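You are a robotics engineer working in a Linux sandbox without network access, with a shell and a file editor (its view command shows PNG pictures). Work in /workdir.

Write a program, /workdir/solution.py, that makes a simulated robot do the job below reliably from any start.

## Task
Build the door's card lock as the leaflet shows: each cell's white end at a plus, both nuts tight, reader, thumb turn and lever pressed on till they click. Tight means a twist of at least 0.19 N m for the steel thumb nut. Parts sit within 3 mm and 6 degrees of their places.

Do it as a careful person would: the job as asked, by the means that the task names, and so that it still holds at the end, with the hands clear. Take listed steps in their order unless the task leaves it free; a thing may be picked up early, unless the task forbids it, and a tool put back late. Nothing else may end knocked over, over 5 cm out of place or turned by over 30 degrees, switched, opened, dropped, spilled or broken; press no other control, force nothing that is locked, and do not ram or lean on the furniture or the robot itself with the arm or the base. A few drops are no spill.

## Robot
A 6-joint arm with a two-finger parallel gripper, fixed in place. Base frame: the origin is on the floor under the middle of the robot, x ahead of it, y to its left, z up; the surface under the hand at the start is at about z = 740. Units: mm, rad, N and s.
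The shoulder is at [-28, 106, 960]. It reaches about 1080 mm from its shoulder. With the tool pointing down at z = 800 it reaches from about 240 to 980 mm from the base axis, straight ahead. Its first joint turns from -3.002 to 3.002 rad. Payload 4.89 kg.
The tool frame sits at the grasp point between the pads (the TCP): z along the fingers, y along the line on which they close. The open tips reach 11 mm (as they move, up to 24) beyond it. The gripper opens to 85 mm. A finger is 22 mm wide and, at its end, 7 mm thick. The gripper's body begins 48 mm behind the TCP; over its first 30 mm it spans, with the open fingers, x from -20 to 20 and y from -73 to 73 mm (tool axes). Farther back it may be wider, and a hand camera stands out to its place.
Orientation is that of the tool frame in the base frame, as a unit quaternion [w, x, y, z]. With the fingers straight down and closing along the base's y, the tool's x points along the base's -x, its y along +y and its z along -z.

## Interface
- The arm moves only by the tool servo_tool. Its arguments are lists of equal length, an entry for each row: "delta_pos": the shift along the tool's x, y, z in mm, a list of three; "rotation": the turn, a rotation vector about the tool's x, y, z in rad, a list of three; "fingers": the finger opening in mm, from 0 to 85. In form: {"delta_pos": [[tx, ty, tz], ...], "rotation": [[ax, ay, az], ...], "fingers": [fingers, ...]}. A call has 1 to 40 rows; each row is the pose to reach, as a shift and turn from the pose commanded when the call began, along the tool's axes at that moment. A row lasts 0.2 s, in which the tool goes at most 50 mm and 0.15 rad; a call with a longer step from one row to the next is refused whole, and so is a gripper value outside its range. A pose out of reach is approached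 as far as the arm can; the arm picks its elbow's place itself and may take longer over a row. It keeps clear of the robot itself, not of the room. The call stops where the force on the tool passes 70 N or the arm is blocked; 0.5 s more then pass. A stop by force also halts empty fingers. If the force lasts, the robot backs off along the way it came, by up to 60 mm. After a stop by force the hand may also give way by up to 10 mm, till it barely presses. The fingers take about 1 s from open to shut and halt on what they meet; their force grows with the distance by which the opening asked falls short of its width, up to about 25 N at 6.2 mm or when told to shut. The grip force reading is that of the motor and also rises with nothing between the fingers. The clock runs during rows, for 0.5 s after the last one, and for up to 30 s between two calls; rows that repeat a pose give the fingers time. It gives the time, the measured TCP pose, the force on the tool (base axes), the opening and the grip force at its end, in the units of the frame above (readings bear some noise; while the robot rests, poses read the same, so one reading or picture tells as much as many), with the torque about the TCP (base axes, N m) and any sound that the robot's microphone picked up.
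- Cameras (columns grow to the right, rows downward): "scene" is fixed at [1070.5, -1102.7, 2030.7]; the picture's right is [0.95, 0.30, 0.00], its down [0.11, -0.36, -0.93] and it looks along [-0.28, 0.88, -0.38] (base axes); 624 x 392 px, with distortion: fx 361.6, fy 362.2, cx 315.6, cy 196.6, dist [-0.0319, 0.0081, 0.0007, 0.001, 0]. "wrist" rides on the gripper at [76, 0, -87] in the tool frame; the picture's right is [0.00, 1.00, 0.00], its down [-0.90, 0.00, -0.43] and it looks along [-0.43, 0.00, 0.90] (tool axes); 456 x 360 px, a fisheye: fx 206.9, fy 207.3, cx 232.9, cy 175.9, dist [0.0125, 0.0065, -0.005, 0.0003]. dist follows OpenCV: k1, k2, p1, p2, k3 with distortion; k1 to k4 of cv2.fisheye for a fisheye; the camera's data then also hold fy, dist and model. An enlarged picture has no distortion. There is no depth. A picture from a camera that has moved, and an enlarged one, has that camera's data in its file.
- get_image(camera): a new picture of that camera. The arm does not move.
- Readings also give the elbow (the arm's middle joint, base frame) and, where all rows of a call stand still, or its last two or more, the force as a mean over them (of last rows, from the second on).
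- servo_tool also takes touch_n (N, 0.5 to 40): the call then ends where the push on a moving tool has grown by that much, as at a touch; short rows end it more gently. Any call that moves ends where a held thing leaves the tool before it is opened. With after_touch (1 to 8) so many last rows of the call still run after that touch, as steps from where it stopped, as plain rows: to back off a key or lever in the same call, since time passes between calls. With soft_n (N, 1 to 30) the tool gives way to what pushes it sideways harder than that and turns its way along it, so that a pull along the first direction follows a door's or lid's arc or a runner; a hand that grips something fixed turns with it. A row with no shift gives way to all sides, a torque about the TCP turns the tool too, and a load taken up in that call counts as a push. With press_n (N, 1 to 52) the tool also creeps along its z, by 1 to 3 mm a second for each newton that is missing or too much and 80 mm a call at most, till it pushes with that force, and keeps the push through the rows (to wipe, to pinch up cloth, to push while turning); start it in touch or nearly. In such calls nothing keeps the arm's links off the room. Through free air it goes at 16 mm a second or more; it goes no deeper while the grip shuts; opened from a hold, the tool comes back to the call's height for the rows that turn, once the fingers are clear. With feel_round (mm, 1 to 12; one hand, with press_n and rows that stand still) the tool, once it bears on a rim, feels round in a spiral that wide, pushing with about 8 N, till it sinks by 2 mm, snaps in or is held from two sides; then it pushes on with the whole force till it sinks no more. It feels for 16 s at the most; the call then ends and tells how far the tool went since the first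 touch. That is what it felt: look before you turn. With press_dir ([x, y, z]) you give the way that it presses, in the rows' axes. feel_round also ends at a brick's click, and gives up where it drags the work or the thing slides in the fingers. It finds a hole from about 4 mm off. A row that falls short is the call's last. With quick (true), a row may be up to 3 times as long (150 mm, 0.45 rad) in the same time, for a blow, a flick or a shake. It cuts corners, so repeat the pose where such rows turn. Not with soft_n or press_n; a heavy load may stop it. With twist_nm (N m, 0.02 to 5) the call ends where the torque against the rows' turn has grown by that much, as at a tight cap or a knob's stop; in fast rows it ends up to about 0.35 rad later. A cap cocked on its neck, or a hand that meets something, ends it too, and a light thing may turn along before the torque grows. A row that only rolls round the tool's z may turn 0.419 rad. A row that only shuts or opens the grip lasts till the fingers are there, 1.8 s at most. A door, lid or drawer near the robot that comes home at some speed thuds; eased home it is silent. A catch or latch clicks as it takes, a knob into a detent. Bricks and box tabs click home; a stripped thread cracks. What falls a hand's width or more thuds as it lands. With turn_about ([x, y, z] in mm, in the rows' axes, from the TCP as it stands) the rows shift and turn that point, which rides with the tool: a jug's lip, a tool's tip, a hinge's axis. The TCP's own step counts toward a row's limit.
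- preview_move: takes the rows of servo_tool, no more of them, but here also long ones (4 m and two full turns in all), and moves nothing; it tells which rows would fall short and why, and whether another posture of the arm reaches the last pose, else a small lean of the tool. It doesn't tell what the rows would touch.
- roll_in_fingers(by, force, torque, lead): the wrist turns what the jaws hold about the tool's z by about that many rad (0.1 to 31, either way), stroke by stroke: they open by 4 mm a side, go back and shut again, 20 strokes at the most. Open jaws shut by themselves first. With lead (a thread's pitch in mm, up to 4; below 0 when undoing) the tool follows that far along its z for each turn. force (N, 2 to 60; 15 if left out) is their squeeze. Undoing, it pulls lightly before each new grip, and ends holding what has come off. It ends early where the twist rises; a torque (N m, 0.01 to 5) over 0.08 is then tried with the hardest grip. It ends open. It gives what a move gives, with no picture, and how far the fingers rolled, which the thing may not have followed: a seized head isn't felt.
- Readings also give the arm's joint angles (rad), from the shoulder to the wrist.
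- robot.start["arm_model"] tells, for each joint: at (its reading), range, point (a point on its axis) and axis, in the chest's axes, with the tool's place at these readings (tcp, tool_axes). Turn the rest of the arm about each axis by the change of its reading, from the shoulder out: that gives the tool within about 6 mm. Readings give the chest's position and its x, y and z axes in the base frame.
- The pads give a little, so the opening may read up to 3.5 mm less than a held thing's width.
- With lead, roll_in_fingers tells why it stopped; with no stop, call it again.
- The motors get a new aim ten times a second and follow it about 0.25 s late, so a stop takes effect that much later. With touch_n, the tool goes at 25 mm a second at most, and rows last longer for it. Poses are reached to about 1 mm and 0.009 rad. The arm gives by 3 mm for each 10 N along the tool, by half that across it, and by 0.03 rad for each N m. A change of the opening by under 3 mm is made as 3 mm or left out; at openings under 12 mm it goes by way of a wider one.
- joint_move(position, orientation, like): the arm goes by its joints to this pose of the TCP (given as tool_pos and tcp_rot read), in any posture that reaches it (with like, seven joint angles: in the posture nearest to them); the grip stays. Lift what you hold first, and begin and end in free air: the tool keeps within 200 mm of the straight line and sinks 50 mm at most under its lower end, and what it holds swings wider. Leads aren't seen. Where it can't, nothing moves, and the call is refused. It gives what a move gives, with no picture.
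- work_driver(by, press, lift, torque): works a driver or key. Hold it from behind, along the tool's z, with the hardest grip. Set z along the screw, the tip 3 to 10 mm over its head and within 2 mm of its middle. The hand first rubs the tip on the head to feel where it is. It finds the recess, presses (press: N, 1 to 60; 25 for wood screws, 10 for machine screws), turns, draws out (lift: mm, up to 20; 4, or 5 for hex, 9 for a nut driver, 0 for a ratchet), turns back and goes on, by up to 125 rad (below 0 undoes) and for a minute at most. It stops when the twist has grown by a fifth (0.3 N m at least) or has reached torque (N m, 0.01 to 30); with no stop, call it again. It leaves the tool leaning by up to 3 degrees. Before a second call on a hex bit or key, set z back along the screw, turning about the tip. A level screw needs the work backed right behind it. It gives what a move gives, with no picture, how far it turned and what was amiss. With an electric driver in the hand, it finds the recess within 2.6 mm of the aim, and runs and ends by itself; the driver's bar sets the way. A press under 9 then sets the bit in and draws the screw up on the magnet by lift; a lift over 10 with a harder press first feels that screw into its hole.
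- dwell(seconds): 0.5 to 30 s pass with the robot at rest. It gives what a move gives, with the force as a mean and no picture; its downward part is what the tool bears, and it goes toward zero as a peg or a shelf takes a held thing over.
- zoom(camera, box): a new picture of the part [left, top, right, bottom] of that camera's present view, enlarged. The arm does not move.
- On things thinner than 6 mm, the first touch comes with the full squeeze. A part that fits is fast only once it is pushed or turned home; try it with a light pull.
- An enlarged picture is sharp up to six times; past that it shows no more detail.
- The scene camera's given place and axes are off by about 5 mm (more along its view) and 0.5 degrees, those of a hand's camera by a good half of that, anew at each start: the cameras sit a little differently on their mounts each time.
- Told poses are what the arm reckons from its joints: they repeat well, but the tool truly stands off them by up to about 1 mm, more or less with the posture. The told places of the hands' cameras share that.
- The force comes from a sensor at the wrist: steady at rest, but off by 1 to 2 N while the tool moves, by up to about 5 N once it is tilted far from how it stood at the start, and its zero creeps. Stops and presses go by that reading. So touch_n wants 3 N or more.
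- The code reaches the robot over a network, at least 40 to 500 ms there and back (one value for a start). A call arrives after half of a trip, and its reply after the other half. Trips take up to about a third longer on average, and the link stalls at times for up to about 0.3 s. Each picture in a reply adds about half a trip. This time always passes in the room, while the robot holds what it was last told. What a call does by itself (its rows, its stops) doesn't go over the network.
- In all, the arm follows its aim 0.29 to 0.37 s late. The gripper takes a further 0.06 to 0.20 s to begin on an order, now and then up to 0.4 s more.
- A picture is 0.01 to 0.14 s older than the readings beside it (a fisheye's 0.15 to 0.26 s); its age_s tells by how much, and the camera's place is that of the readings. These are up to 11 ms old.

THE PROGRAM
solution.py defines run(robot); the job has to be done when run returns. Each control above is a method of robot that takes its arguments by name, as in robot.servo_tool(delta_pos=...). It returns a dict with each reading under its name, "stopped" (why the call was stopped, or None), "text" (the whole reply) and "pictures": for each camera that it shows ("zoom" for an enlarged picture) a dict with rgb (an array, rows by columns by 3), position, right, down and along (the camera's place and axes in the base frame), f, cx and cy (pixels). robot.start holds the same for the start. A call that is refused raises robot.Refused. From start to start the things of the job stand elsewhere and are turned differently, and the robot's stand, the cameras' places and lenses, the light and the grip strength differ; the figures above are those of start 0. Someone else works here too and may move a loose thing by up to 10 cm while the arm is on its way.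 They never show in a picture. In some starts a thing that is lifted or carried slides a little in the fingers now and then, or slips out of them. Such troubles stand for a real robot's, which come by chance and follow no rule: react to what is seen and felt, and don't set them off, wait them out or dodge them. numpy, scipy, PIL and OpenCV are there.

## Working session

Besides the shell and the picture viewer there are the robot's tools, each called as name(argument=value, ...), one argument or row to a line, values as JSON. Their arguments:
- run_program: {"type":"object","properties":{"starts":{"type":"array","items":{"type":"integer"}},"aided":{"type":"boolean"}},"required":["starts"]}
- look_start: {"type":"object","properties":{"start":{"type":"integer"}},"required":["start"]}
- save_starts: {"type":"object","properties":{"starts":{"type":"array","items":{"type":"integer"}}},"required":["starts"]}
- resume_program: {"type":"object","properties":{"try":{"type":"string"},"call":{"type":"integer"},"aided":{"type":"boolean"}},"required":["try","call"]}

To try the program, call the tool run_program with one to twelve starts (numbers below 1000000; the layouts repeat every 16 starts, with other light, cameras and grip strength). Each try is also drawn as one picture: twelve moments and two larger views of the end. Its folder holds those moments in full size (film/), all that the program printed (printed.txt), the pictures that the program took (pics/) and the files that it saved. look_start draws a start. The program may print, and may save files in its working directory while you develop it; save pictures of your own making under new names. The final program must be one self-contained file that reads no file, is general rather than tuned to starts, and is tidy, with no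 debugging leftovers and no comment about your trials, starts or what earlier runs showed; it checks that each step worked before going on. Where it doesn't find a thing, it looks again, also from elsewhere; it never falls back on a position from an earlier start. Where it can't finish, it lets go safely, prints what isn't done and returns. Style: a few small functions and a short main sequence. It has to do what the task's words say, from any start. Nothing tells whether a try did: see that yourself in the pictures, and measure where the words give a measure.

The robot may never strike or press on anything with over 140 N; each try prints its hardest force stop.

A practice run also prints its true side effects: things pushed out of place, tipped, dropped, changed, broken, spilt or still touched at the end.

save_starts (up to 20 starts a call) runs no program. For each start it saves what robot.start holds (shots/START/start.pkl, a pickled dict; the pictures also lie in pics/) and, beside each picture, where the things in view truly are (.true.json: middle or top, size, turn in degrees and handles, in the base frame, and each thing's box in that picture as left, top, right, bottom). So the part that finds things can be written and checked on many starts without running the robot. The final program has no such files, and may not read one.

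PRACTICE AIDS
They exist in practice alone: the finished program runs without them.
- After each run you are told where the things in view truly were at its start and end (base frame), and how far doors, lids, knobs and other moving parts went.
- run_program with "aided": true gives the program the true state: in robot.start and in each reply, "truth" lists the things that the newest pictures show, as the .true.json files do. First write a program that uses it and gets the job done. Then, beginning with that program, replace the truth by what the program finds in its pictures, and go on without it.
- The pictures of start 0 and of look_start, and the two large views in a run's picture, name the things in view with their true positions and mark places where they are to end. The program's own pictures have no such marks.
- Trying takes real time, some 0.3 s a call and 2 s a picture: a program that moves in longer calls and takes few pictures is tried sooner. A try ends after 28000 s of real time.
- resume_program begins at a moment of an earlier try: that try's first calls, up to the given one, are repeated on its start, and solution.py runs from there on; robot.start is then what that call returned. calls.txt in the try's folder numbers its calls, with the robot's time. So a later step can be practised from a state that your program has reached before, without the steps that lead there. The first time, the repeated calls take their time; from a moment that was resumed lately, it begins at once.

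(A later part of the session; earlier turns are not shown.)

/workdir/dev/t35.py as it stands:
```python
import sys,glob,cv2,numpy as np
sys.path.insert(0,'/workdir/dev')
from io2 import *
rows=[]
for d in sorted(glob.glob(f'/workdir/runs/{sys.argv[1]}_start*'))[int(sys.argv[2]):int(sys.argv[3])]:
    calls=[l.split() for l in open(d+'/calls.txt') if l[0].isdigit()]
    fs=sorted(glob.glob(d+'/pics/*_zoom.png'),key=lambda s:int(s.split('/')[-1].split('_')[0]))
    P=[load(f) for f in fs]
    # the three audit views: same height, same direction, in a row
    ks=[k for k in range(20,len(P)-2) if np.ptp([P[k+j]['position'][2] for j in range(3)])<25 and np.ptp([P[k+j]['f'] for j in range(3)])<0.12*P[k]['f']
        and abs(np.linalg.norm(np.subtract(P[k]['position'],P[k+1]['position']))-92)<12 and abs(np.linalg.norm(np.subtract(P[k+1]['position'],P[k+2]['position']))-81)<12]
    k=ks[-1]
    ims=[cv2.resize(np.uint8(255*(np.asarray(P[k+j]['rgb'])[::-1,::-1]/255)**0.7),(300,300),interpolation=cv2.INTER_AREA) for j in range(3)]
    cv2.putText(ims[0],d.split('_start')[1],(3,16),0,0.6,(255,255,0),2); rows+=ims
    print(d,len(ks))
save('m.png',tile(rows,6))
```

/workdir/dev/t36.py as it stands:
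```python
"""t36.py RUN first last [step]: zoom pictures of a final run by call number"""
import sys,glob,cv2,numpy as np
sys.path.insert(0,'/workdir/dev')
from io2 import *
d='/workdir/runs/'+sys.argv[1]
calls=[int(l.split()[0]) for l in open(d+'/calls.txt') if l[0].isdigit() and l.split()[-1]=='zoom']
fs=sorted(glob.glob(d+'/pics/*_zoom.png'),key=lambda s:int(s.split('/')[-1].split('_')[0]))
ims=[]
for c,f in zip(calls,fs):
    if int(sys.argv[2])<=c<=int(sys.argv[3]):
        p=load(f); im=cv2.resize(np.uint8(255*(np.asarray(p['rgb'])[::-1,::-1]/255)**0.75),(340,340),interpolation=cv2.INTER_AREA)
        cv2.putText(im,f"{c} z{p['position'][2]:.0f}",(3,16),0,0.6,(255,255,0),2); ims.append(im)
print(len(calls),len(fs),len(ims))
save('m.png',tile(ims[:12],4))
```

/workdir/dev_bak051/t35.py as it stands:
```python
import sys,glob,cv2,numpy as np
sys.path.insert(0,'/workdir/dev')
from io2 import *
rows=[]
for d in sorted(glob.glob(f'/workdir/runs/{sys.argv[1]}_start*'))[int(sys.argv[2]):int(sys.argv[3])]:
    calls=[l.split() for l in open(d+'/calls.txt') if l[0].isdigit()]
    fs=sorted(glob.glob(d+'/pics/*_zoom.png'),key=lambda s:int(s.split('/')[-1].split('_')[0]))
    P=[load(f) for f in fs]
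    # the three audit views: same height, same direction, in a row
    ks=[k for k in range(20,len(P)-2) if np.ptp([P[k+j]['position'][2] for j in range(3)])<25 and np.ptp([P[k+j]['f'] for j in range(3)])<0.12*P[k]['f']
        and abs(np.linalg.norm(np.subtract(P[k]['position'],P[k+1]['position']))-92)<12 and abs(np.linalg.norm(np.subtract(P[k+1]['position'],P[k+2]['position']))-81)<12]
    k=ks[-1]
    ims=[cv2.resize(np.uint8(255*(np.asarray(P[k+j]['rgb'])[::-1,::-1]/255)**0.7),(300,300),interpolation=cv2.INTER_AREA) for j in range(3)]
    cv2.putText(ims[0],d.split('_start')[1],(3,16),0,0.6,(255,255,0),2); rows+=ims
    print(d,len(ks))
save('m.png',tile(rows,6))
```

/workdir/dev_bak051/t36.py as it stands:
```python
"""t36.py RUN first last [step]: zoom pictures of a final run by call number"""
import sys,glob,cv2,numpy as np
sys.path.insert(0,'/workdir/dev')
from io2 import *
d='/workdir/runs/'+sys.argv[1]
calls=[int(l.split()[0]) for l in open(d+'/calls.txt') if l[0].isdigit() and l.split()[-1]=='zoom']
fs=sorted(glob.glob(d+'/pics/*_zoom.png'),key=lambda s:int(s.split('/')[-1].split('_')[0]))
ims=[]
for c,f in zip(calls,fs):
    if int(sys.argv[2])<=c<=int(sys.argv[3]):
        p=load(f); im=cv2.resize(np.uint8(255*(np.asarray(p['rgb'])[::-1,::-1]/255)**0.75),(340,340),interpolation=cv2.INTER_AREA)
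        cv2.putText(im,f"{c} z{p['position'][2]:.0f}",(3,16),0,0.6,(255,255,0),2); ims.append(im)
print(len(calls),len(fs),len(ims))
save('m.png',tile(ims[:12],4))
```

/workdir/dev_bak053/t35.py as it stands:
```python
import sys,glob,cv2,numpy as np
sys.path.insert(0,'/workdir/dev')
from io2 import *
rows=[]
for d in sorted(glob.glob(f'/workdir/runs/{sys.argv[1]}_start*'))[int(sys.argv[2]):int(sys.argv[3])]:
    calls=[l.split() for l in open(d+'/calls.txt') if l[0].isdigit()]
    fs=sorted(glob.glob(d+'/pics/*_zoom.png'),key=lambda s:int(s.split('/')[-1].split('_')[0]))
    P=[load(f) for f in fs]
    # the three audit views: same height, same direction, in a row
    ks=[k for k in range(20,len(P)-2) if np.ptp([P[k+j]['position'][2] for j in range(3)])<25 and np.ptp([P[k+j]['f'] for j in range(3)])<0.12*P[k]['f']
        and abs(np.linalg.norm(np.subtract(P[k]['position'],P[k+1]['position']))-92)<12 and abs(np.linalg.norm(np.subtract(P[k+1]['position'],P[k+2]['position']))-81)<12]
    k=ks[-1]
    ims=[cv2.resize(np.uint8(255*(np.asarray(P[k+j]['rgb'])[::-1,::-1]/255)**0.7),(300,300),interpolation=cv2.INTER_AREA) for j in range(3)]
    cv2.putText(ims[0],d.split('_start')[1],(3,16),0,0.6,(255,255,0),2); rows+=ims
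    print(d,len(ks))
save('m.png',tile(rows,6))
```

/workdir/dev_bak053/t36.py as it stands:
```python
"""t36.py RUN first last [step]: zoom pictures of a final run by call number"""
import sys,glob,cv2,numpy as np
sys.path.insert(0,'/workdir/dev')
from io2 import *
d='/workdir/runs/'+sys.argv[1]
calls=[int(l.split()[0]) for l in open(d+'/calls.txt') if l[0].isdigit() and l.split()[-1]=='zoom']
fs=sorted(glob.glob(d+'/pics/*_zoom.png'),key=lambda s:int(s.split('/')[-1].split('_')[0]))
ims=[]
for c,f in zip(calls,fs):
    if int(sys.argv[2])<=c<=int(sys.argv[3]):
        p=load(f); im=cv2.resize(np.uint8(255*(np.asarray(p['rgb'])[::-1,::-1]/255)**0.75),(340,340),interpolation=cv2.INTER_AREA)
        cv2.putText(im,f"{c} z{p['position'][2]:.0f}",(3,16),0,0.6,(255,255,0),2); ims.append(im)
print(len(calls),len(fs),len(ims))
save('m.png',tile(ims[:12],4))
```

run_program(
  starts=[248,249,250,251,252,253,254,255,256,257,258,259],
)

```text
start 248: the program ran to its end; ended at 1589 s after 454 calls; force stops 0; side effects: none; picture: runs/057_start248/film.png
truly, at the start (base frame, mm): long spindle middle [758.0, 295.0, 783.0], turned -30.0 degrees; short spindle middle [796.0, 274.0, 777.0], turned -30.0 degrees; spring cassette middle [475.0, 406.0, 746.0], turned 87.0 degrees; clutch motor middle [658.0, 288.0, 750.0], turned -111.0 degrees; circuit board middle [219.0, 520.0, 746.0], turned -169.0 degrees; cell holder middle [340.0, 590.0, 745.0], turned 58.0 degrees; green cell middle [556.0, 721.0, 747.0], turned 54.0 degrees; lock cover middle [394.0, 355.0, 754.0], turned 137.0 degrees; nylon bush middle [396.0, 473.0, 744.0], turned 1.0 degrees; steel thumb nut middle [419.0, 571.0, 747.0], turned -75.0 degrees; steel thumb nut middle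 [454.0, 495.0, 747.0], turned 162.0 degrees; card reader middle [686.0, 93.0, 747.0], turned -141.0 degrees; thumb turn middle [548.0, 349.0, 754.0], turned -119.0 degrees; lever handle middle [810.0, 206.0, 791.0], turned -30.0 degrees; body wash bottle middle [894.0, 60.0, 804.0], turned -44.0 degrees; black name tab middle [870.0, -99.0, 759.0], turned -45.0 degrees
truly, at the end (base frame, mm): lock cover middle [605.0, 478.0, 795.0], turned -45.0 degrees; nylon bush middle [644.0, 437.0, 813.0], turned -66.0 degrees; steel thumb nut middle [501.0, 581.0, 816.0], turned -51.0 degrees; steel thumb nut middle [708.0, 374.0, 816.0], turned 131.0 degrees; card reader middle [539.0, 543.0, 813.0], turned 135.0 degrees; thumb turn middle [680.0, 402.0, 823.0], turned 135.0 degrees; lever handle middle [608.0, 402.0, 839.0], turned -45.0 degrees; leaflet middle [798.0, 565.0, 873.0], turned -50.0 degrees; spindle block middle [777.0, 237.0, 767.0], turned -30.0 degrees; cell rest middle [421.0, 670.0, 744.0], turned -42.0 degrees
nylon bush: stopped in row 12: the held thing left the tool; the commanded pose is now the measured one
The lock is built.

start 249: the program ran to its end; ended at 1411 s after 425 calls; force stops 0; side effects: none; picture: runs/057_start249/film.png
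truly, at the start (base frame, mm): spring cassette middle [775.0, 223.0, 746.0], turned 112.0 degrees; clutch motor middle [930.0, 163.0, 750.0], turned 60.0 degrees; circuit board middle [302.0, 640.0, 746.0], turned -28.0 degrees; cell holder middle [432.0, 545.0, 745.0], turned 35.0 degrees; green cell middle [345.0, 709.0, 747.0], turned 112.0 degrees; green cell middle [402.0, 658.0, 747.0], turned -25.0 degrees; green cell middle [459.0, 601.0, 747.0], turned 103.0 degrees; lock cover middle [498.0, 324.0, 754.0], turned -39.0 degrees; nylon bush middle [665.0, 104.0, 744.0], turned -35.0 degrees; steel thumb nut middle [484.0, 460.0, 747.0], turned 121.0 degrees; steel thumb nut middle [610.0, 363.0, 747.0], turned 76.0 degrees; card reader middle [810.0, 127.0, 747.0], turned 77.0 degrees; thumb turn middle [693.0, 280.0, 754.0], turned 130.0 degrees; lever handle middle [915.0, 245.0, 791.0], turned -47.0 degrees; zero button middle [202.0, 682.0, 751.0], turned -32.0 degrees; one button middle [163.0, 721.0, 751.0], turned -49.0 degrees
truly, at the end (base frame, mm): lock cover middle [675.0, 478.0, 795.0], turned -45.0 degrees; nylon bush middle [715.0, 438.0, 813.0], turned -82.0 degrees; steel thumb nut middle [572.0, 581.0, 816.0], turned 130.0 degrees; steel thumb nut middle [779.0, 374.0, 816.0], turned 110.0 degrees; card reader middle [610.0, 542.0, 813.0], turned -45.0 degrees; thumb turn middle [750.0, 402.0, 823.0], turned -45.0 degrees; lever handle middle [679.0, 402.0, 839.0], turned -45.0 degrees; leaflet middle [819.0, 631.0, 873.0], turned -46.0 degrees; spindle block middle [892.0, 284.0, 767.0], turned -47.0 degrees; conditioner bottle middle [1057.0, 138.0, 804.0], turned -37.0 degrees
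The lock is built.

start 250: the program ran to its end; ended at 1890 s after 537 calls; force stops 0; side effects: none; picture: runs/057_start250/film.png
truly, at the start (base frame, mm): long spindle middle [790.0, 430.0, 783.0], turned -35.0 degrees; short spindle middle [825.0, 405.0, 777.0], turned -35.0 degrees; spring cassette middle [594.0, 339.0, 746.0], turned -20.0 degrees; clutch motor middle [700.0, 562.0, 750.0], turned 127.0 degrees; circuit board middle [205.0, 621.0, 746.0], turned -102.0 degrees; cell holder middle [231.0, 739.0, 745.0], turned 97.0 degrees; green cell middle [369.0, 678.0, 747.0], turned -101.0 degrees; green cell middle [422.0, 870.0, 747.0], turned -116.0 degrees; green cell middle [529.0, 901.0, 747.0], turned 145.0 degrees; lock cover middle [368.0, 437.0, 754.0], turned 130.0 degrees; nylon bush middle [462.0, 464.0, 744.0], turned 52.0 degrees; steel thumb nut middle [360.0, 582.0, 747.0], turned 174.0 degrees; steel thumb nut middle [465.0, 544.0, 747.0], turned 98.0 degrees; card reader middle [697.0, 274.0, 747.0], turned -32.0 degrees; thumb turn middle [553.0, 427.0, 754.0], turned 48.0 degrees; lever handle middle [833.0, 337.0, 791.0], turned -35.0 degrees
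truly, at the end (base frame, mm): lock cover middle [605.0, 548.0, 795.0], turned -45.0 degrees; nylon bush middle [644.0, 509.0, 813.0], turned 38.0 degrees; steel thumb nut middle [501.0, 651.0, 816.0], turned -136.0 degrees; steel thumb nut middle [708.0, 445.0, 816.0], turned 71.0 degrees; card reader middle [540.0, 613.0, 813.0], turned -45.0 degrees; thumb turn middle [680.0, 473.0, 823.0], turned 135.0 degrees; lever handle middle [608.0, 473.0, 839.0], turned -45.0 degrees; leaflet middle [752.0, 696.0, 873.0], turned -45.0 degrees; spindle block middle [803.0, 371.0, 767.0], turned -35.0 degrees; conditioner bottle middle [986.0, 209.0, 804.0], turned -37.0 degrees
short spindle: stopped in row 6: the held thing left the tool; the commanded pose is now the measured one
cell: stopped in row 15: the held thing left the tool; the commanded pose is now the measured one
thumb turn: stopped in row 20: the held thing left the tool; the commanded pose is now the measured one
thumb turn: stopped in row 9: the held thing left the tool; the commanded pose is now the measured one
The lock is built.

start 251: the program ran to its end; ended at 1448 s after 466 calls; force stops 0; side effects: none; picture: runs/057_start251/film.png
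truly, at the start (base frame, mm): spring cassette middle [713.0, 271.0, 746.0], turned -2.0 degrees; clutch motor middle [644.0, 139.0, 750.0], turned 61.0 degrees; circuit board middle [266.0, 623.0, 746.0], turned 1.0 degrees; cell holder middle [410.0, 559.0, 745.0], turned -48.0 degrees; green cell middle [417.0, 776.0, 747.0], turned -82.0 degrees; green cell middle [495.0, 770.0, 747.0], turned 70.0 degrees; green cell middle [529.0, 744.0, 747.0], turned 139.0 degrees; green cell middle [506.0, 619.0, 751.0], turned 44.0 degrees; lock cover middle [530.0, 332.0, 754.0], turned -44.0 degrees; nylon bush middle [528.0, 228.0, 744.0], turned -7.0 degrees; steel thumb nut middle [538.0, 484.0, 747.0], turned -126.0 degrees; steel thumb nut middle [591.0, 403.0, 747.0], turned -71.0 degrees; card reader middle [776.0, 134.0, 747.0], turned 31.0 degrees; thumb turn middle [637.0, 335.0, 754.0], turned 97.0 degrees; lever handle middle [940.0, 235.0, 791.0], turned -40.0 degrees
truly, at the end (base frame, mm): lock cover middle [676.0, 477.0, 795.0], turned -45.0 degrees; nylon bush middle [714.0, 438.0, 813.0], turned 128.0 degrees; steel thumb nut middle [779.0, 374.0, 816.0], turned -164.0 degrees; steel thumb nut middle [572.0, 581.0, 816.0], turned -77.0 degrees; card reader middle [611.0, 542.0, 813.0], turned -45.0 degrees; thumb turn middle [750.0, 402.0, 823.0], turned 135.0 degrees; lever handle middle [679.0, 402.0, 839.0], turned -45.0 degrees; spindle block middle [913.0, 271.0, 767.0], turned -40.0 degrees; leaflet middle [827.0, 611.0, 873.0], turned -47.0 degrees; body wash bottle middle [965.0, 60.0, 804.0], turned -44.0 degrees
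nylon bush: stopped in row 11: the held thing left the tool; the commanded pose is now the measured one
card reader: stopped in row 13: the held thing left the tool; the commanded pose is now the measured one
The lock is built.

start 252: the program ran to its end; ended at 1320 s after 416 calls; force stops 0; side effects: none; picture: runs/057_start252/film.png
truly, at the start (base frame, mm): long spindle middle [902.0, 411.0, 783.0], turned -43.0 degrees; spring cassette middle [851.0, 245.0, 746.0], turned -51.0 degrees; clutch motor middle [769.0, 212.0, 750.0], turned 154.0 degrees; circuit board middle [369.0, 578.0, 746.0], turned 122.0 degrees; cell holder middle [298.0, 677.0, 745.0], turned 109.0 degrees; green cell middle [461.0, 706.0, 751.0], turned 45.0 degrees; green cell middle [521.0, 716.0, 749.0], turned 39.0 degrees; lock cover middle [536.0, 302.0, 754.0], turned -48.0 degrees; nylon bush middle [630.0, 341.0, 744.0], turned -82.0 degrees; steel thumb nut middle [510.0, 443.0, 747.0], turned -12.0 degrees; steel thumb nut middle [564.0, 386.0, 747.0], turned 169.0 degrees; card reader middle [701.0, 96.0, 747.0], turned -41.0 degrees; thumb turn middle [684.0, 287.0, 754.0], turned -87.0 degrees; lever handle middle [932.0, 313.0, 791.0], turned -43.0 degrees
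truly, at the end (base frame, mm): lock cover middle [640.0, 512.0, 795.0], turned -45.0 degrees; nylon bush middle [680.0, 472.0, 813.0], turned -120.0 degrees; steel thumb nut middle [743.0, 409.0, 816.0], turned 12.0 degrees; steel thumb nut middle [537.0, 616.0, 816.0], turned -161.0 degrees; card reader middle [575.0, 577.0, 813.0], turned -45.0 degrees; thumb turn middle [715.0, 438.0, 823.0], turned -45.0 degrees; lever handle middle [643.0, 437.0, 839.0], turned -45.0 degrees; leaflet middle [783.0, 662.0, 873.0], turned -44.0 degrees; spindle block middle [907.0, 351.0, 767.0], turned -43.0 degrees; cell rest middle [449.0, 718.0, 744.0], turned -45.0 degrees
The lock is built.

start 253: the program ran to its end; ended at 1600 s after 452 calls; force stops 0; side effects: none; picture: runs/057_start253/film.png
truly, at the start (base frame, mm): spring cassette middle [633.0, -251.0, 746.0], turned 90.0 degrees; clutch motor middle [556.0, -260.0, 750.0], turned 169.0 degrees; circuit board middle [617.0, 362.0, 746.0], turned 176.0 degrees; cell holder middle [535.0, 211.0, 745.0], turned 159.0 degrees; green cell middle [630.0, 243.0, 747.0], turned 57.0 degrees; green cell middle [806.0, 265.0, 751.0], turned 11.0 degrees; green cell middle [724.0, 217.0, 747.0], turned 125.0 degrees; green cell middle [868.0, 208.0, 749.0], turned 155.0 degrees; lock cover middle [548.0, -46.0, 754.0], turned -82.0 degrees; steel thumb nut middle [667.0, 115.0, 747.0], turned -72.0 degrees; steel thumb nut middle [647.0, -63.0, 747.0], turned 93.0 degrees; card reader middle [587.0, -355.0, 747.0], turned -157.0 degrees; thumb turn middle [684.0, -121.0, 754.0], turned 42.0 degrees; lever handle middle [765.0, -342.0, 791.0], turned -82.0 degrees; zero button middle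 [575.0, 440.0, 751.0], turned -77.0 degrees; one button middle [575.0, 495.0, 751.0], turned -94.0 degrees
truly, at the end (base frame, mm): lock cover middle [765.0, -40.0, 795.0], turned -90.0 degrees; nylon bush middle [765.0, -96.0, 813.0], turned 133.0 degrees; steel thumb nut middle [765.0, -186.0, 816.0], turned -88.0 degrees; steel thumb nut middle [765.0, 106.0, 816.0], turned 113.0 degrees; card reader middle [765.0, 52.0, 813.0], turned 90.0 degrees; thumb turn middle [765.0, -146.0, 823.0], turned 90.0 degrees; lever handle middle [714.0, -96.0, 839.0], turned -90.0 degrees; leaflet middle [974.0, -40.0, 873.0], turned -90.0 degrees; spindle block middle [769.0, -297.0, 767.0], turned -82.0 degrees; cell rest middle [809.0, 248.0, 744.0], turned -80.0 degrees
cell: the cell is not where it was
The lock is built.

start 254: the program ran to its end; ended at 1526 s after 477 calls; force stops 0; side effects: none; picture: runs/057_start254/film.png
truly, at the start (base frame, mm): long spindle middle [853.0, 316.0, 783.0], turned -40.0 degrees; spring cassette middle [766.0, 173.0, 746.0], turned 63.0 degrees; clutch motor middle [877.0, 126.0, 750.0], turned 113.0 degrees; circuit board middle [466.0, 640.0, 746.0], turned -18.0 degrees; cell holder middle [374.0, 562.0, 745.0], turned 0.0 degrees; green cell middle [625.0, 838.0, 747.0], turned 11.0 degrees; green cell middle [508.0, 730.0, 751.0], turned 45.0 degrees; green cell middle [511.0, 566.0, 747.0], turned -41.0 degrees; green cell middle [634.0, 751.0, 747.0], turned 25.0 degrees; lock cover middle [536.0, 371.0, 754.0], turned -46.0 degrees; nylon bush middle [673.0, 206.0, 744.0], turned 135.0 degrees; steel thumb nut middle [487.0, 516.0, 747.0], turned -54.0 degrees; steel thumb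 nut middle [551.0, 479.0, 747.0], turned 66.0 degrees; card reader middle [806.0, 57.0, 747.0], turned 173.0 degrees; thumb turn middle [668.0, 369.0, 754.0], turned -114.0 degrees; lever handle middle [887.0, 220.0, 791.0], turned -40.0 degrees
truly, at the end (base frame, mm): lock cover middle [711.0, 513.0, 795.0], turned -45.0 degrees; nylon bush middle [750.0, 474.0, 813.0], turned 97.0 degrees; steel thumb nut middle [607.0, 616.0, 816.0], turned -45.0 degrees; steel thumb nut middle [814.0, 409.0, 816.0], turned 74.0 degrees; card reader middle [646.0, 578.0, 813.0], turned 135.0 degrees; thumb turn middle [786.0, 438.0, 823.0], turned 135.0 degrees; lever handle middle [714.0, 437.0, 839.0], turned -45.0 degrees; leaflet middle [892.0, 643.0, 873.0], turned -45.0 degrees; spindle block middle [860.0, 256.0, 767.0], turned -40.0 degrees; cell rest middle [520.0, 718.0, 744.0], turned -45.0 degrees
cell: the cell is not where it was
The lock is built.

start 255: the program ran to its end; ended at 1542 s after 439 calls; force stops 0; side effects: none; picture: runs/057_start255/film.png
truly, at the start (base frame, mm): spring cassette middle [795.0, 69.0, 746.0], turned -60.0 degrees; clutch motor middle [522.0, 136.0, 750.0], turned -143.0 degrees; circuit board middle [196.0, 480.0, 746.0], turned -92.0 degrees; cell holder middle [337.0, 739.0, 745.0], turned 12.0 degrees; green cell middle [324.0, 556.0, 747.0], turned 59.0 degrees; green cell middle [282.0, 607.0, 747.0], turned -124.0 degrees; green cell middle [438.0, 594.0, 751.0], turned 44.0 degrees; green cell middle [503.0, 710.0, 747.0], turned -126.0 degrees; lock cover middle [397.0, 314.0, 754.0], turned -43.0 degrees; nylon bush middle [571.0, 275.0, 744.0], turned -12.0 degrees; steel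 thumb nut middle [364.0, 482.0, 747.0], turned -161.0 degrees; steel thumb nut middle [476.0, 414.0, 747.0], turned 88.0 degrees; card reader middle [672.0, 60.0, 747.0], turned 126.0 degrees; thumb turn middle [561.0, 198.0, 754.0], turned -165.0 degrees; lever handle middle [760.0, 148.0, 791.0], turned -58.0 degrees; zero button middle [131.0, 612.0, 751.0], turned -32.0 degrees
truly, at the end (base frame, mm): lock cover middle [605.0, 407.0, 795.0], turned -45.0 degrees; nylon bush middle [644.0, 367.0, 813.0], turned -59.0 degrees; steel thumb nut middle [501.0, 510.0, 816.0], turned -141.0 degrees; steel thumb nut middle [708.0, 303.0, 816.0], turned 11.0 degrees; card reader middle [540.0, 472.0, 813.0], turned 135.0 degrees; thumb turn middle [680.0, 332.0, 823.0], turned 135.0 degrees; lever handle middle [608.0, 331.0, 839.0], turned -45.0 degrees; leaflet middle [782.0, 502.0, 873.0], turned -47.0 degrees; spindle block middle [746.0, 191.0, 767.0], turned -58.0 degrees; cell rest middle [427.0, 607.0, 744.0], turned -46.0 degrees
The lock is built.

start 256: the program ran to its end; ended at 1745 s after 491 calls; force stops 0; side effects: none; picture: runs/057_start256/film.png
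truly, at the start (base frame, mm): short spindle middle [872.0, 408.0, 777.0], turned -40.0 degrees; spring cassette middle [783.0, 263.0, 746.0], turned -88.0 degrees; clutch motor middle [646.0, 400.0, 750.0], turned -65.0 degrees; circuit board middle [236.0, 605.0, 746.0], turned -135.0 degrees; cell holder middle [282.0, 666.0, 745.0], turned 112.0 degrees; green cell middle [354.0, 809.0, 747.0], turned 123.0 degrees; green cell middle [570.0, 846.0, 747.0], turned 82.0 degrees; green cell middle [502.0, 734.0, 750.0], turned 111.0 degrees; lock cover middle [437.0, 435.0, 754.0], turned -43.0 degrees; nylon bush middle [497.0, 591.0, 744.0], turned 138.0 degrees; steel thumb nut middle [438.0, 693.0, 747.0], turned -41.0 degrees; steel thumb nut middle [506.0, 524.0, 747.0], turned -12.0 degrees; card reader middle [698.0, 182.0, 747.0], turned -118.0 degrees; thumb turn middle [544.0, 440.0, 754.0], turned 69.0 degrees; lever handle middle [875.0, 339.0, 791.0], turned -40.0 degrees; body wash bottle middle [930.0, 166.0, 804.0], turned -44.0 degrees
truly, at the end (base frame, mm): lock cover middle [640.0, 584.0, 795.0], turned -45.0 degrees; nylon bush middle [680.0, 544.0, 813.0], turned 127.0 degrees; steel thumb nut middle [743.0, 480.0, 816.0], turned -24.0 degrees; steel thumb nut middle [537.0, 687.0, 816.0], turned 44.0 degrees; card reader middle [574.0, 649.0, 813.0], turned 135.0 degrees; thumb turn middle [715.0, 508.0, 823.0], turned -45.0 degrees; lever handle middle [643.0, 508.0, 839.0], turned -45.0 degrees; leaflet middle [819.0, 691.0, 873.0], turned -42.0 degrees; spindle block middle [848.0, 375.0, 767.0], turned -40.0 degrees
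cell: the cell is not where it was
The lock is built.

start 257: the program ran to its end; ended at 1611 s after 511 calls; force stops 0; side effects: none; picture: runs/057_start257/film.png
truly, at the start (base frame, mm): long spindle middle [893.0, -210.0, 783.0], turned -97.0 degrees; clutch motor middle [595.0, -348.0, 750.0], turned -160.0 degrees; circuit board middle [618.0, 245.0, 746.0], turned 126.0 degrees; cell holder middle [747.0, 248.0, 745.0], turned -137.0 degrees; green cell middle [951.0, 381.0, 747.0], turned -80.0 degrees; lock cover middle [636.0, -83.0, 754.0], turned -94.0 degrees; steel thumb nut middle [775.0, 156.0, 747.0], turned 119.0 degrees; steel thumb nut middle [719.0, 31.0, 747.0], turned -166.0 degrees; card reader middle [687.0, -332.0, 747.0], turned -126.0 degrees; thumb turn middle [735.0, -79.0, 754.0], turned -95.0 degrees; lever handle middle [832.0, -292.0, 791.0], turned -97.0 degrees
truly, at the end (base frame, mm): lock cover middle [865.0, 10.0, 795.0], turned -90.0 degrees; nylon bush middle [865.0, -46.0, 813.0], turned 8.0 degrees; steel thumb nut middle [865.0, -136.0, 816.0], turned 86.0 degrees; steel thumb nut middle [865.0, 156.0, 816.0], turned -124.0 degrees; card reader middle [865.0, 102.0, 813.0], turned 90.0 degrees; thumb turn middle [865.0, -96.0, 823.0], turned -89.0 degrees; lever handle middle [814.0, -46.0, 839.0], turned -90.0 degrees; leaflet middle [1082.0, -9.0, 873.0], turned -89.0 degrees; spindle block middle [847.0, -250.0, 767.0], turned -97.0 degrees; cell rest middle [862.0, 311.0, 744.0], turned -103.0 degrees
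cell: the cell is not in the fingers
The lock is built.

start 258: the program ran to its end; ended at 1467 s after 449 calls; force stops 0; side effects: none; picture: runs/057_start258/film.png
truly, at the start (base frame, mm): long spindle middle [867.0, 350.0, 783.0], turned -43.0 degrees; spring cassette middle [649.0, 207.0, 746.0], turned -5.0 degrees; clutch motor middle [987.0, 373.0, 750.0], turned 24.0 degrees; circuit board middle [341.0, 695.0, 746.0], turned 122.0 degrees; cell holder middle [421.0, 528.0, 745.0], turned 118.0 degrees; green cell middle [493.0, 789.0, 747.0], turned 73.0 degrees; green cell middle [529.0, 754.0, 747.0], turned 146.0 degrees; green cell middle [494.0, 600.0, 747.0], turned -26.0 degrees; green cell middle [564.0, 682.0, 747.0], turned -141.0 degrees; lock cover middle [479.0, 332.0, 754.0], turned -46.0 degrees; nylon bush middle [740.0, 227.0, 744.0], turned -11.0 degrees; steel thumb nut middle [460.0, 446.0, 747.0], turned 150.0 degrees; steel thumb nut middle [581.0, 436.0, 747.0], turned -99.0 degrees; card reader middle [776.0, 121.0, 747.0], turned 14.0 degrees; thumb turn middle [638.0, 329.0, 754.0], turned 69.0 degrees; lever handle middle [898.0, 252.0, 791.0], turned -43.0 degrees
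truly, at the end (base frame, mm): lock cover middle [675.0, 477.0, 795.0], turned -45.0 degrees; nylon bush middle [715.0, 438.0, 813.0], turned -46.0 degrees; steel thumb nut middle [572.0, 581.0, 816.0], turned 161.0 degrees; steel thumb nut middle [779.0, 374.0, 816.0], turned -141.0 degrees; card reader middle [610.0, 542.0, 813.0], turned -45.0 degrees; thumb turn middle [750.0, 402.0, 823.0], turned -45.0 degrees; lever handle middle [679.0, 401.0, 839.0], turned -45.0 degrees; leaflet middle [817.0, 630.0, 873.0], turned -44.0 degrees; spindle block middle [873.0, 289.0, 767.0], turned -43.0 degrees; conditioner bottle middle [1057.0, 138.0, 804.0], turned -37.0 degrees
The lock is built.

start 259: the program ran to its end; ended at 1617 s after 459 calls; force stops 0; side effects: none; picture: runs/057_start259/film.png
truly, at the start (base frame, mm): short spindle middle [943.0, 314.0, 777.0], turned -47.0 degrees; spring cassette middle [739.0, 221.0, 746.0], turned -10.0 degrees; clutch motor middle [654.0, 351.0, 750.0], turned -84.0 degrees; circuit board middle [365.0, 439.0, 746.0], turned 141.0 degrees; cell holder middle [392.0, 569.0, 745.0], turned 14.0 degrees; green cell middle [581.0, 828.0, 747.0], turned -76.0 degrees; green cell middle [421.0, 667.0, 747.0], turned 97.0 degrees; green cell middle [512.0, 783.0, 747.0], turned 83.0 degrees; green cell middle [567.0, 749.0, 747.0], turned -58.0 degrees; lock cover middle [543.0, 332.0, 754.0], turned -43.0 degrees; nylon bush middle [412.0, 348.0, 744.0], turned 69.0 degrees; steel thumb nut middle [509.0, 500.0, 747.0], turned -139.0 degrees; steel thumb nut middle [559.0, 461.0, 747.0], turned -104.0 degrees; card reader middle [684.0, 142.0, 747.0], turned 42.0 degrees; thumb turn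 middle [701.0, 291.0, 754.0], turned 50.0 degrees; lever handle middle [937.0, 245.0, 791.0], turned -47.0 degrees
truly, at the end (base frame, mm): lock cover middle [675.0, 477.0, 795.0], turned -45.0 degrees; nylon bush middle [715.0, 437.0, 813.0], turned 24.0 degrees; steel thumb nut middle [572.0, 581.0, 816.0], turned -161.0 degrees; steel thumb nut middle [779.0, 374.0, 816.0], turned -138.0 degrees; card reader middle [610.0, 542.0, 813.0], turned -45.0 degrees; thumb turn middle [750.0, 402.0, 823.0], turned -45.0 degrees; lever handle middle [679.0, 402.0, 839.0], turned -45.0 degrees; leaflet middle [823.0, 625.0, 873.0], turned -45.0 degrees; spindle block middle [914.0, 284.0, 767.0], turned -47.0 degrees; cell rest middle [484.0, 682.0, 744.0], turned -45.0 degrees
cell holder: the cell holder is not seen in the fingers
The lock is built.
```

```bash
cd /workdir; python dev/t35.py 057 0 6 && cp pics/m.png pics/m_057a.png && python dev/t35.py 057 6 12 && cp pics/m.png pics/m_057b.png; cmp solution.py final_057.py
```

```text
/workdir/runs/057_start248 1
/workdir/runs/057_start249 1
/workdir/runs/057_start250 1
/workdir/runs/057_start251 1
/workdir/runs/057_start252 1
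/workdir/runs/057_start253 1
/workdir/runs/057_start254 1
/workdir/runs/057_start255 1
/workdir/runs/057_start256 1
/workdir/runs/057_start257 1
/workdir/runs/057_start258 1
/workdir/runs/057_start259 1
```

View /workdir/pics/m_057a.png

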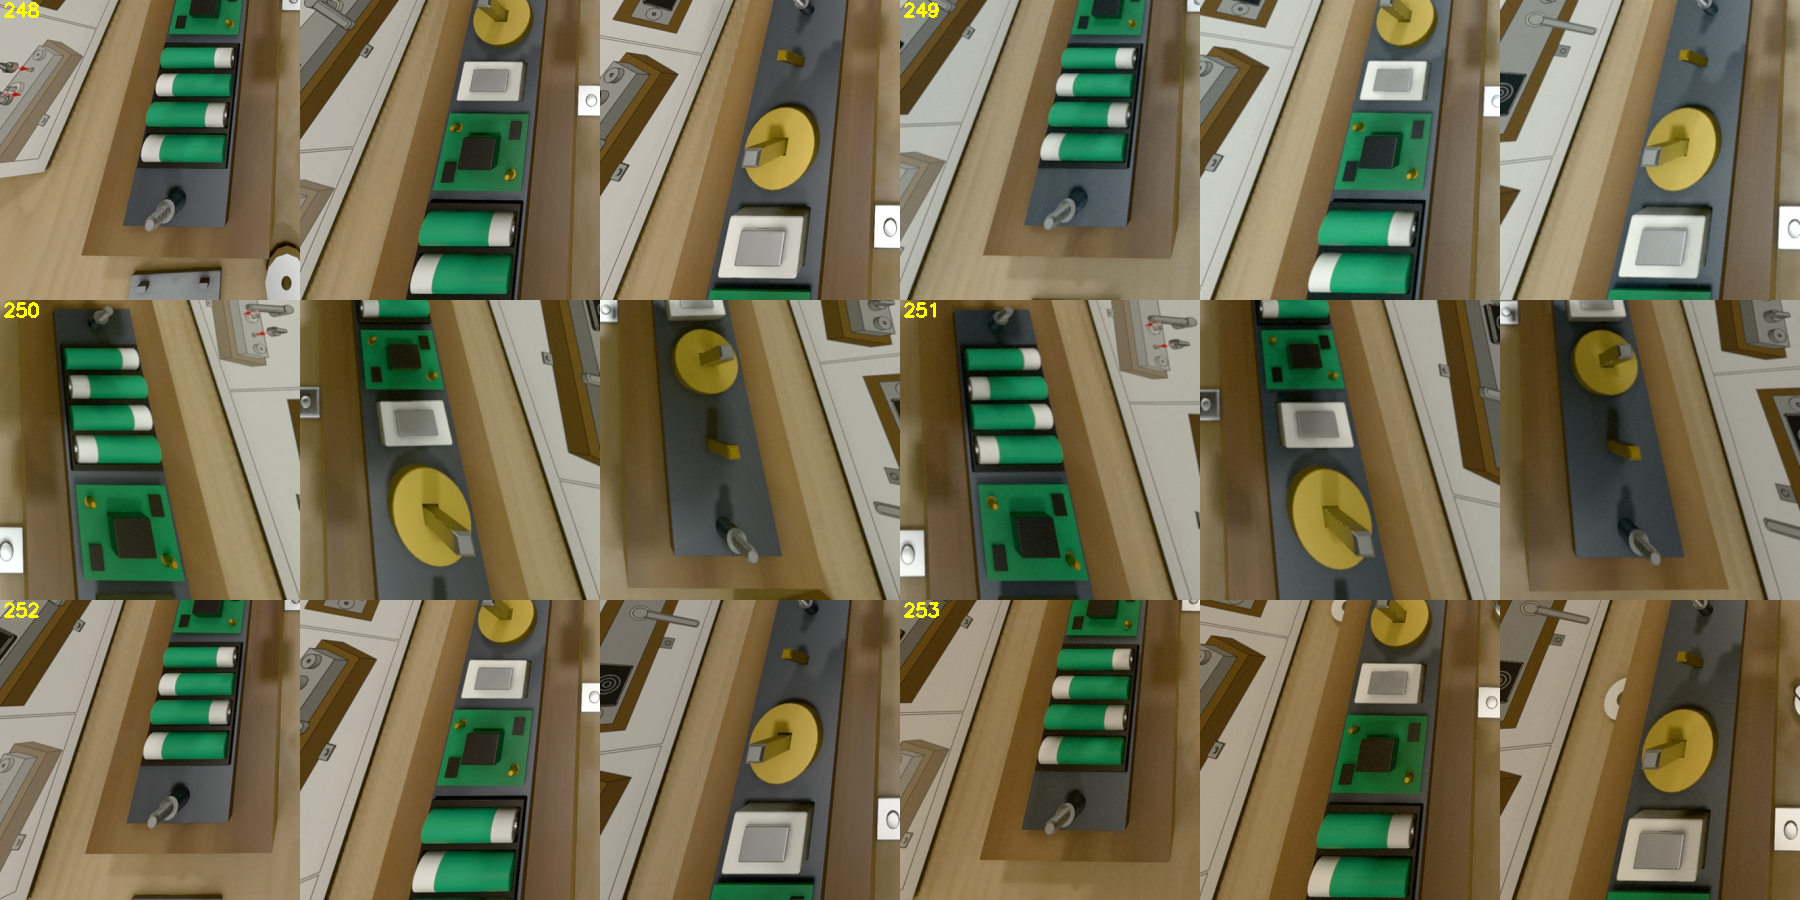

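View /workdir/pics/m_057b.png

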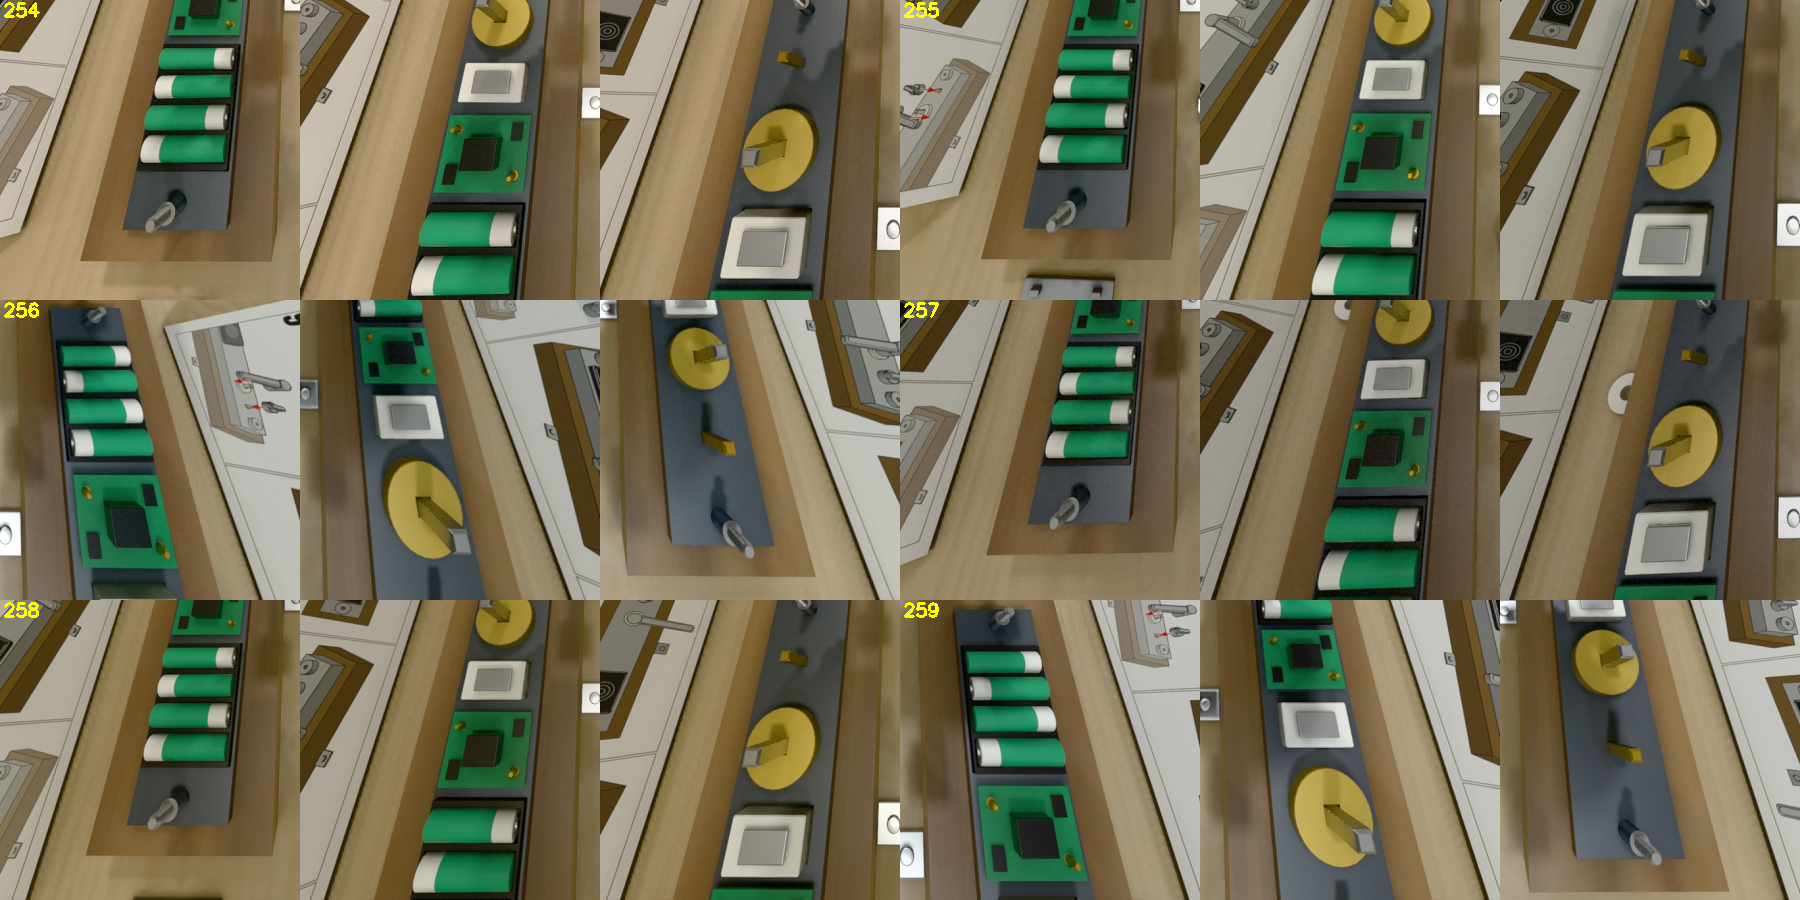

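```bash
cd /workdir && python dev/t36.py 057_start259 112 165
```

```text
132 132 17
```

View /workdir/pics/m.png

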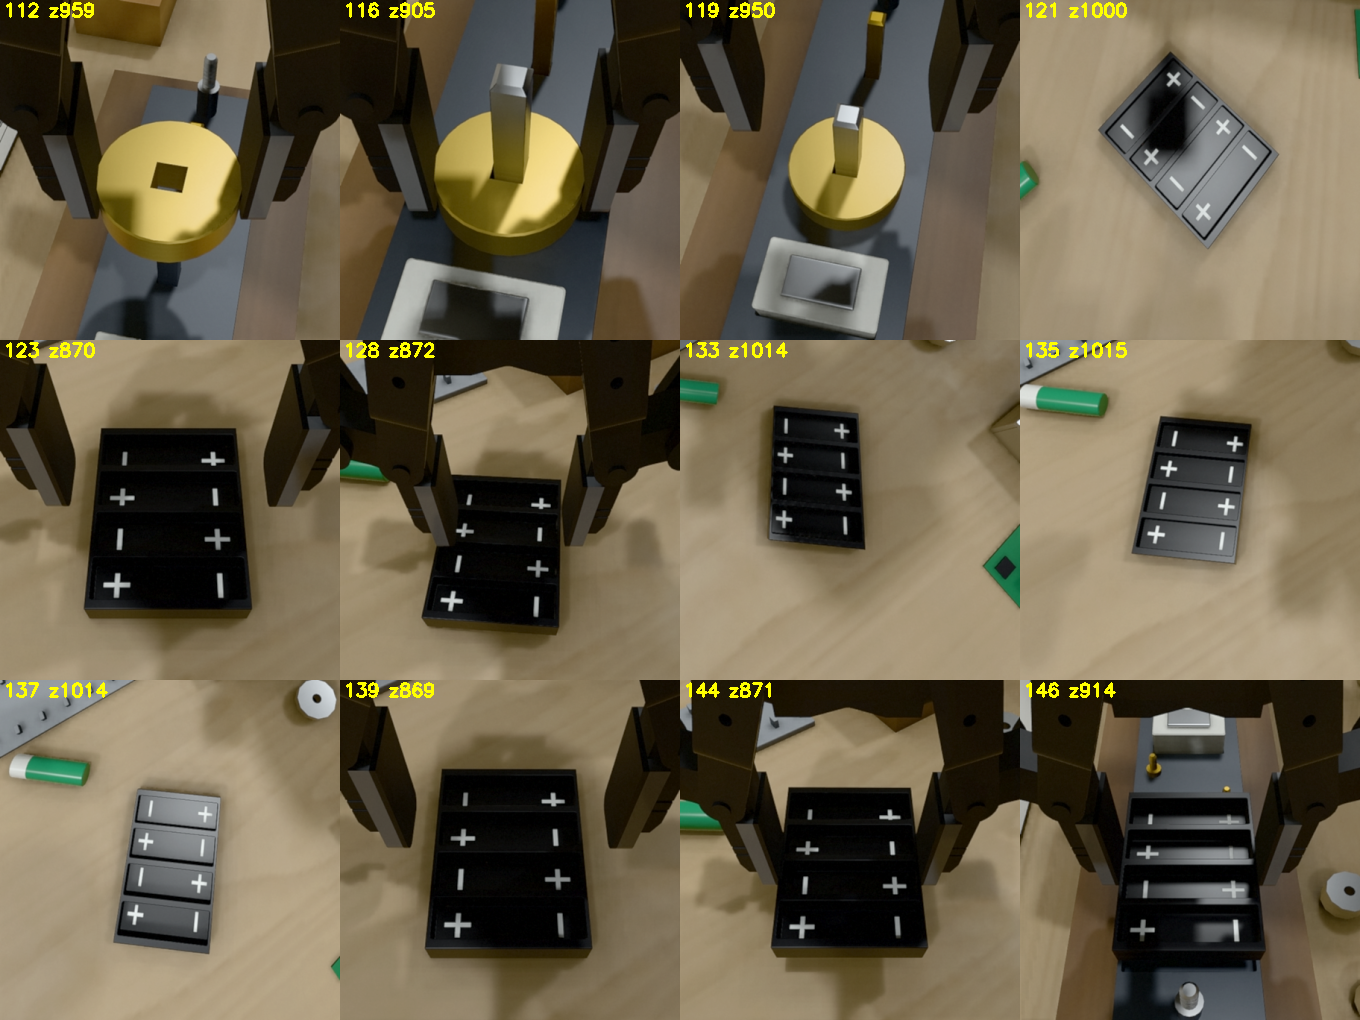

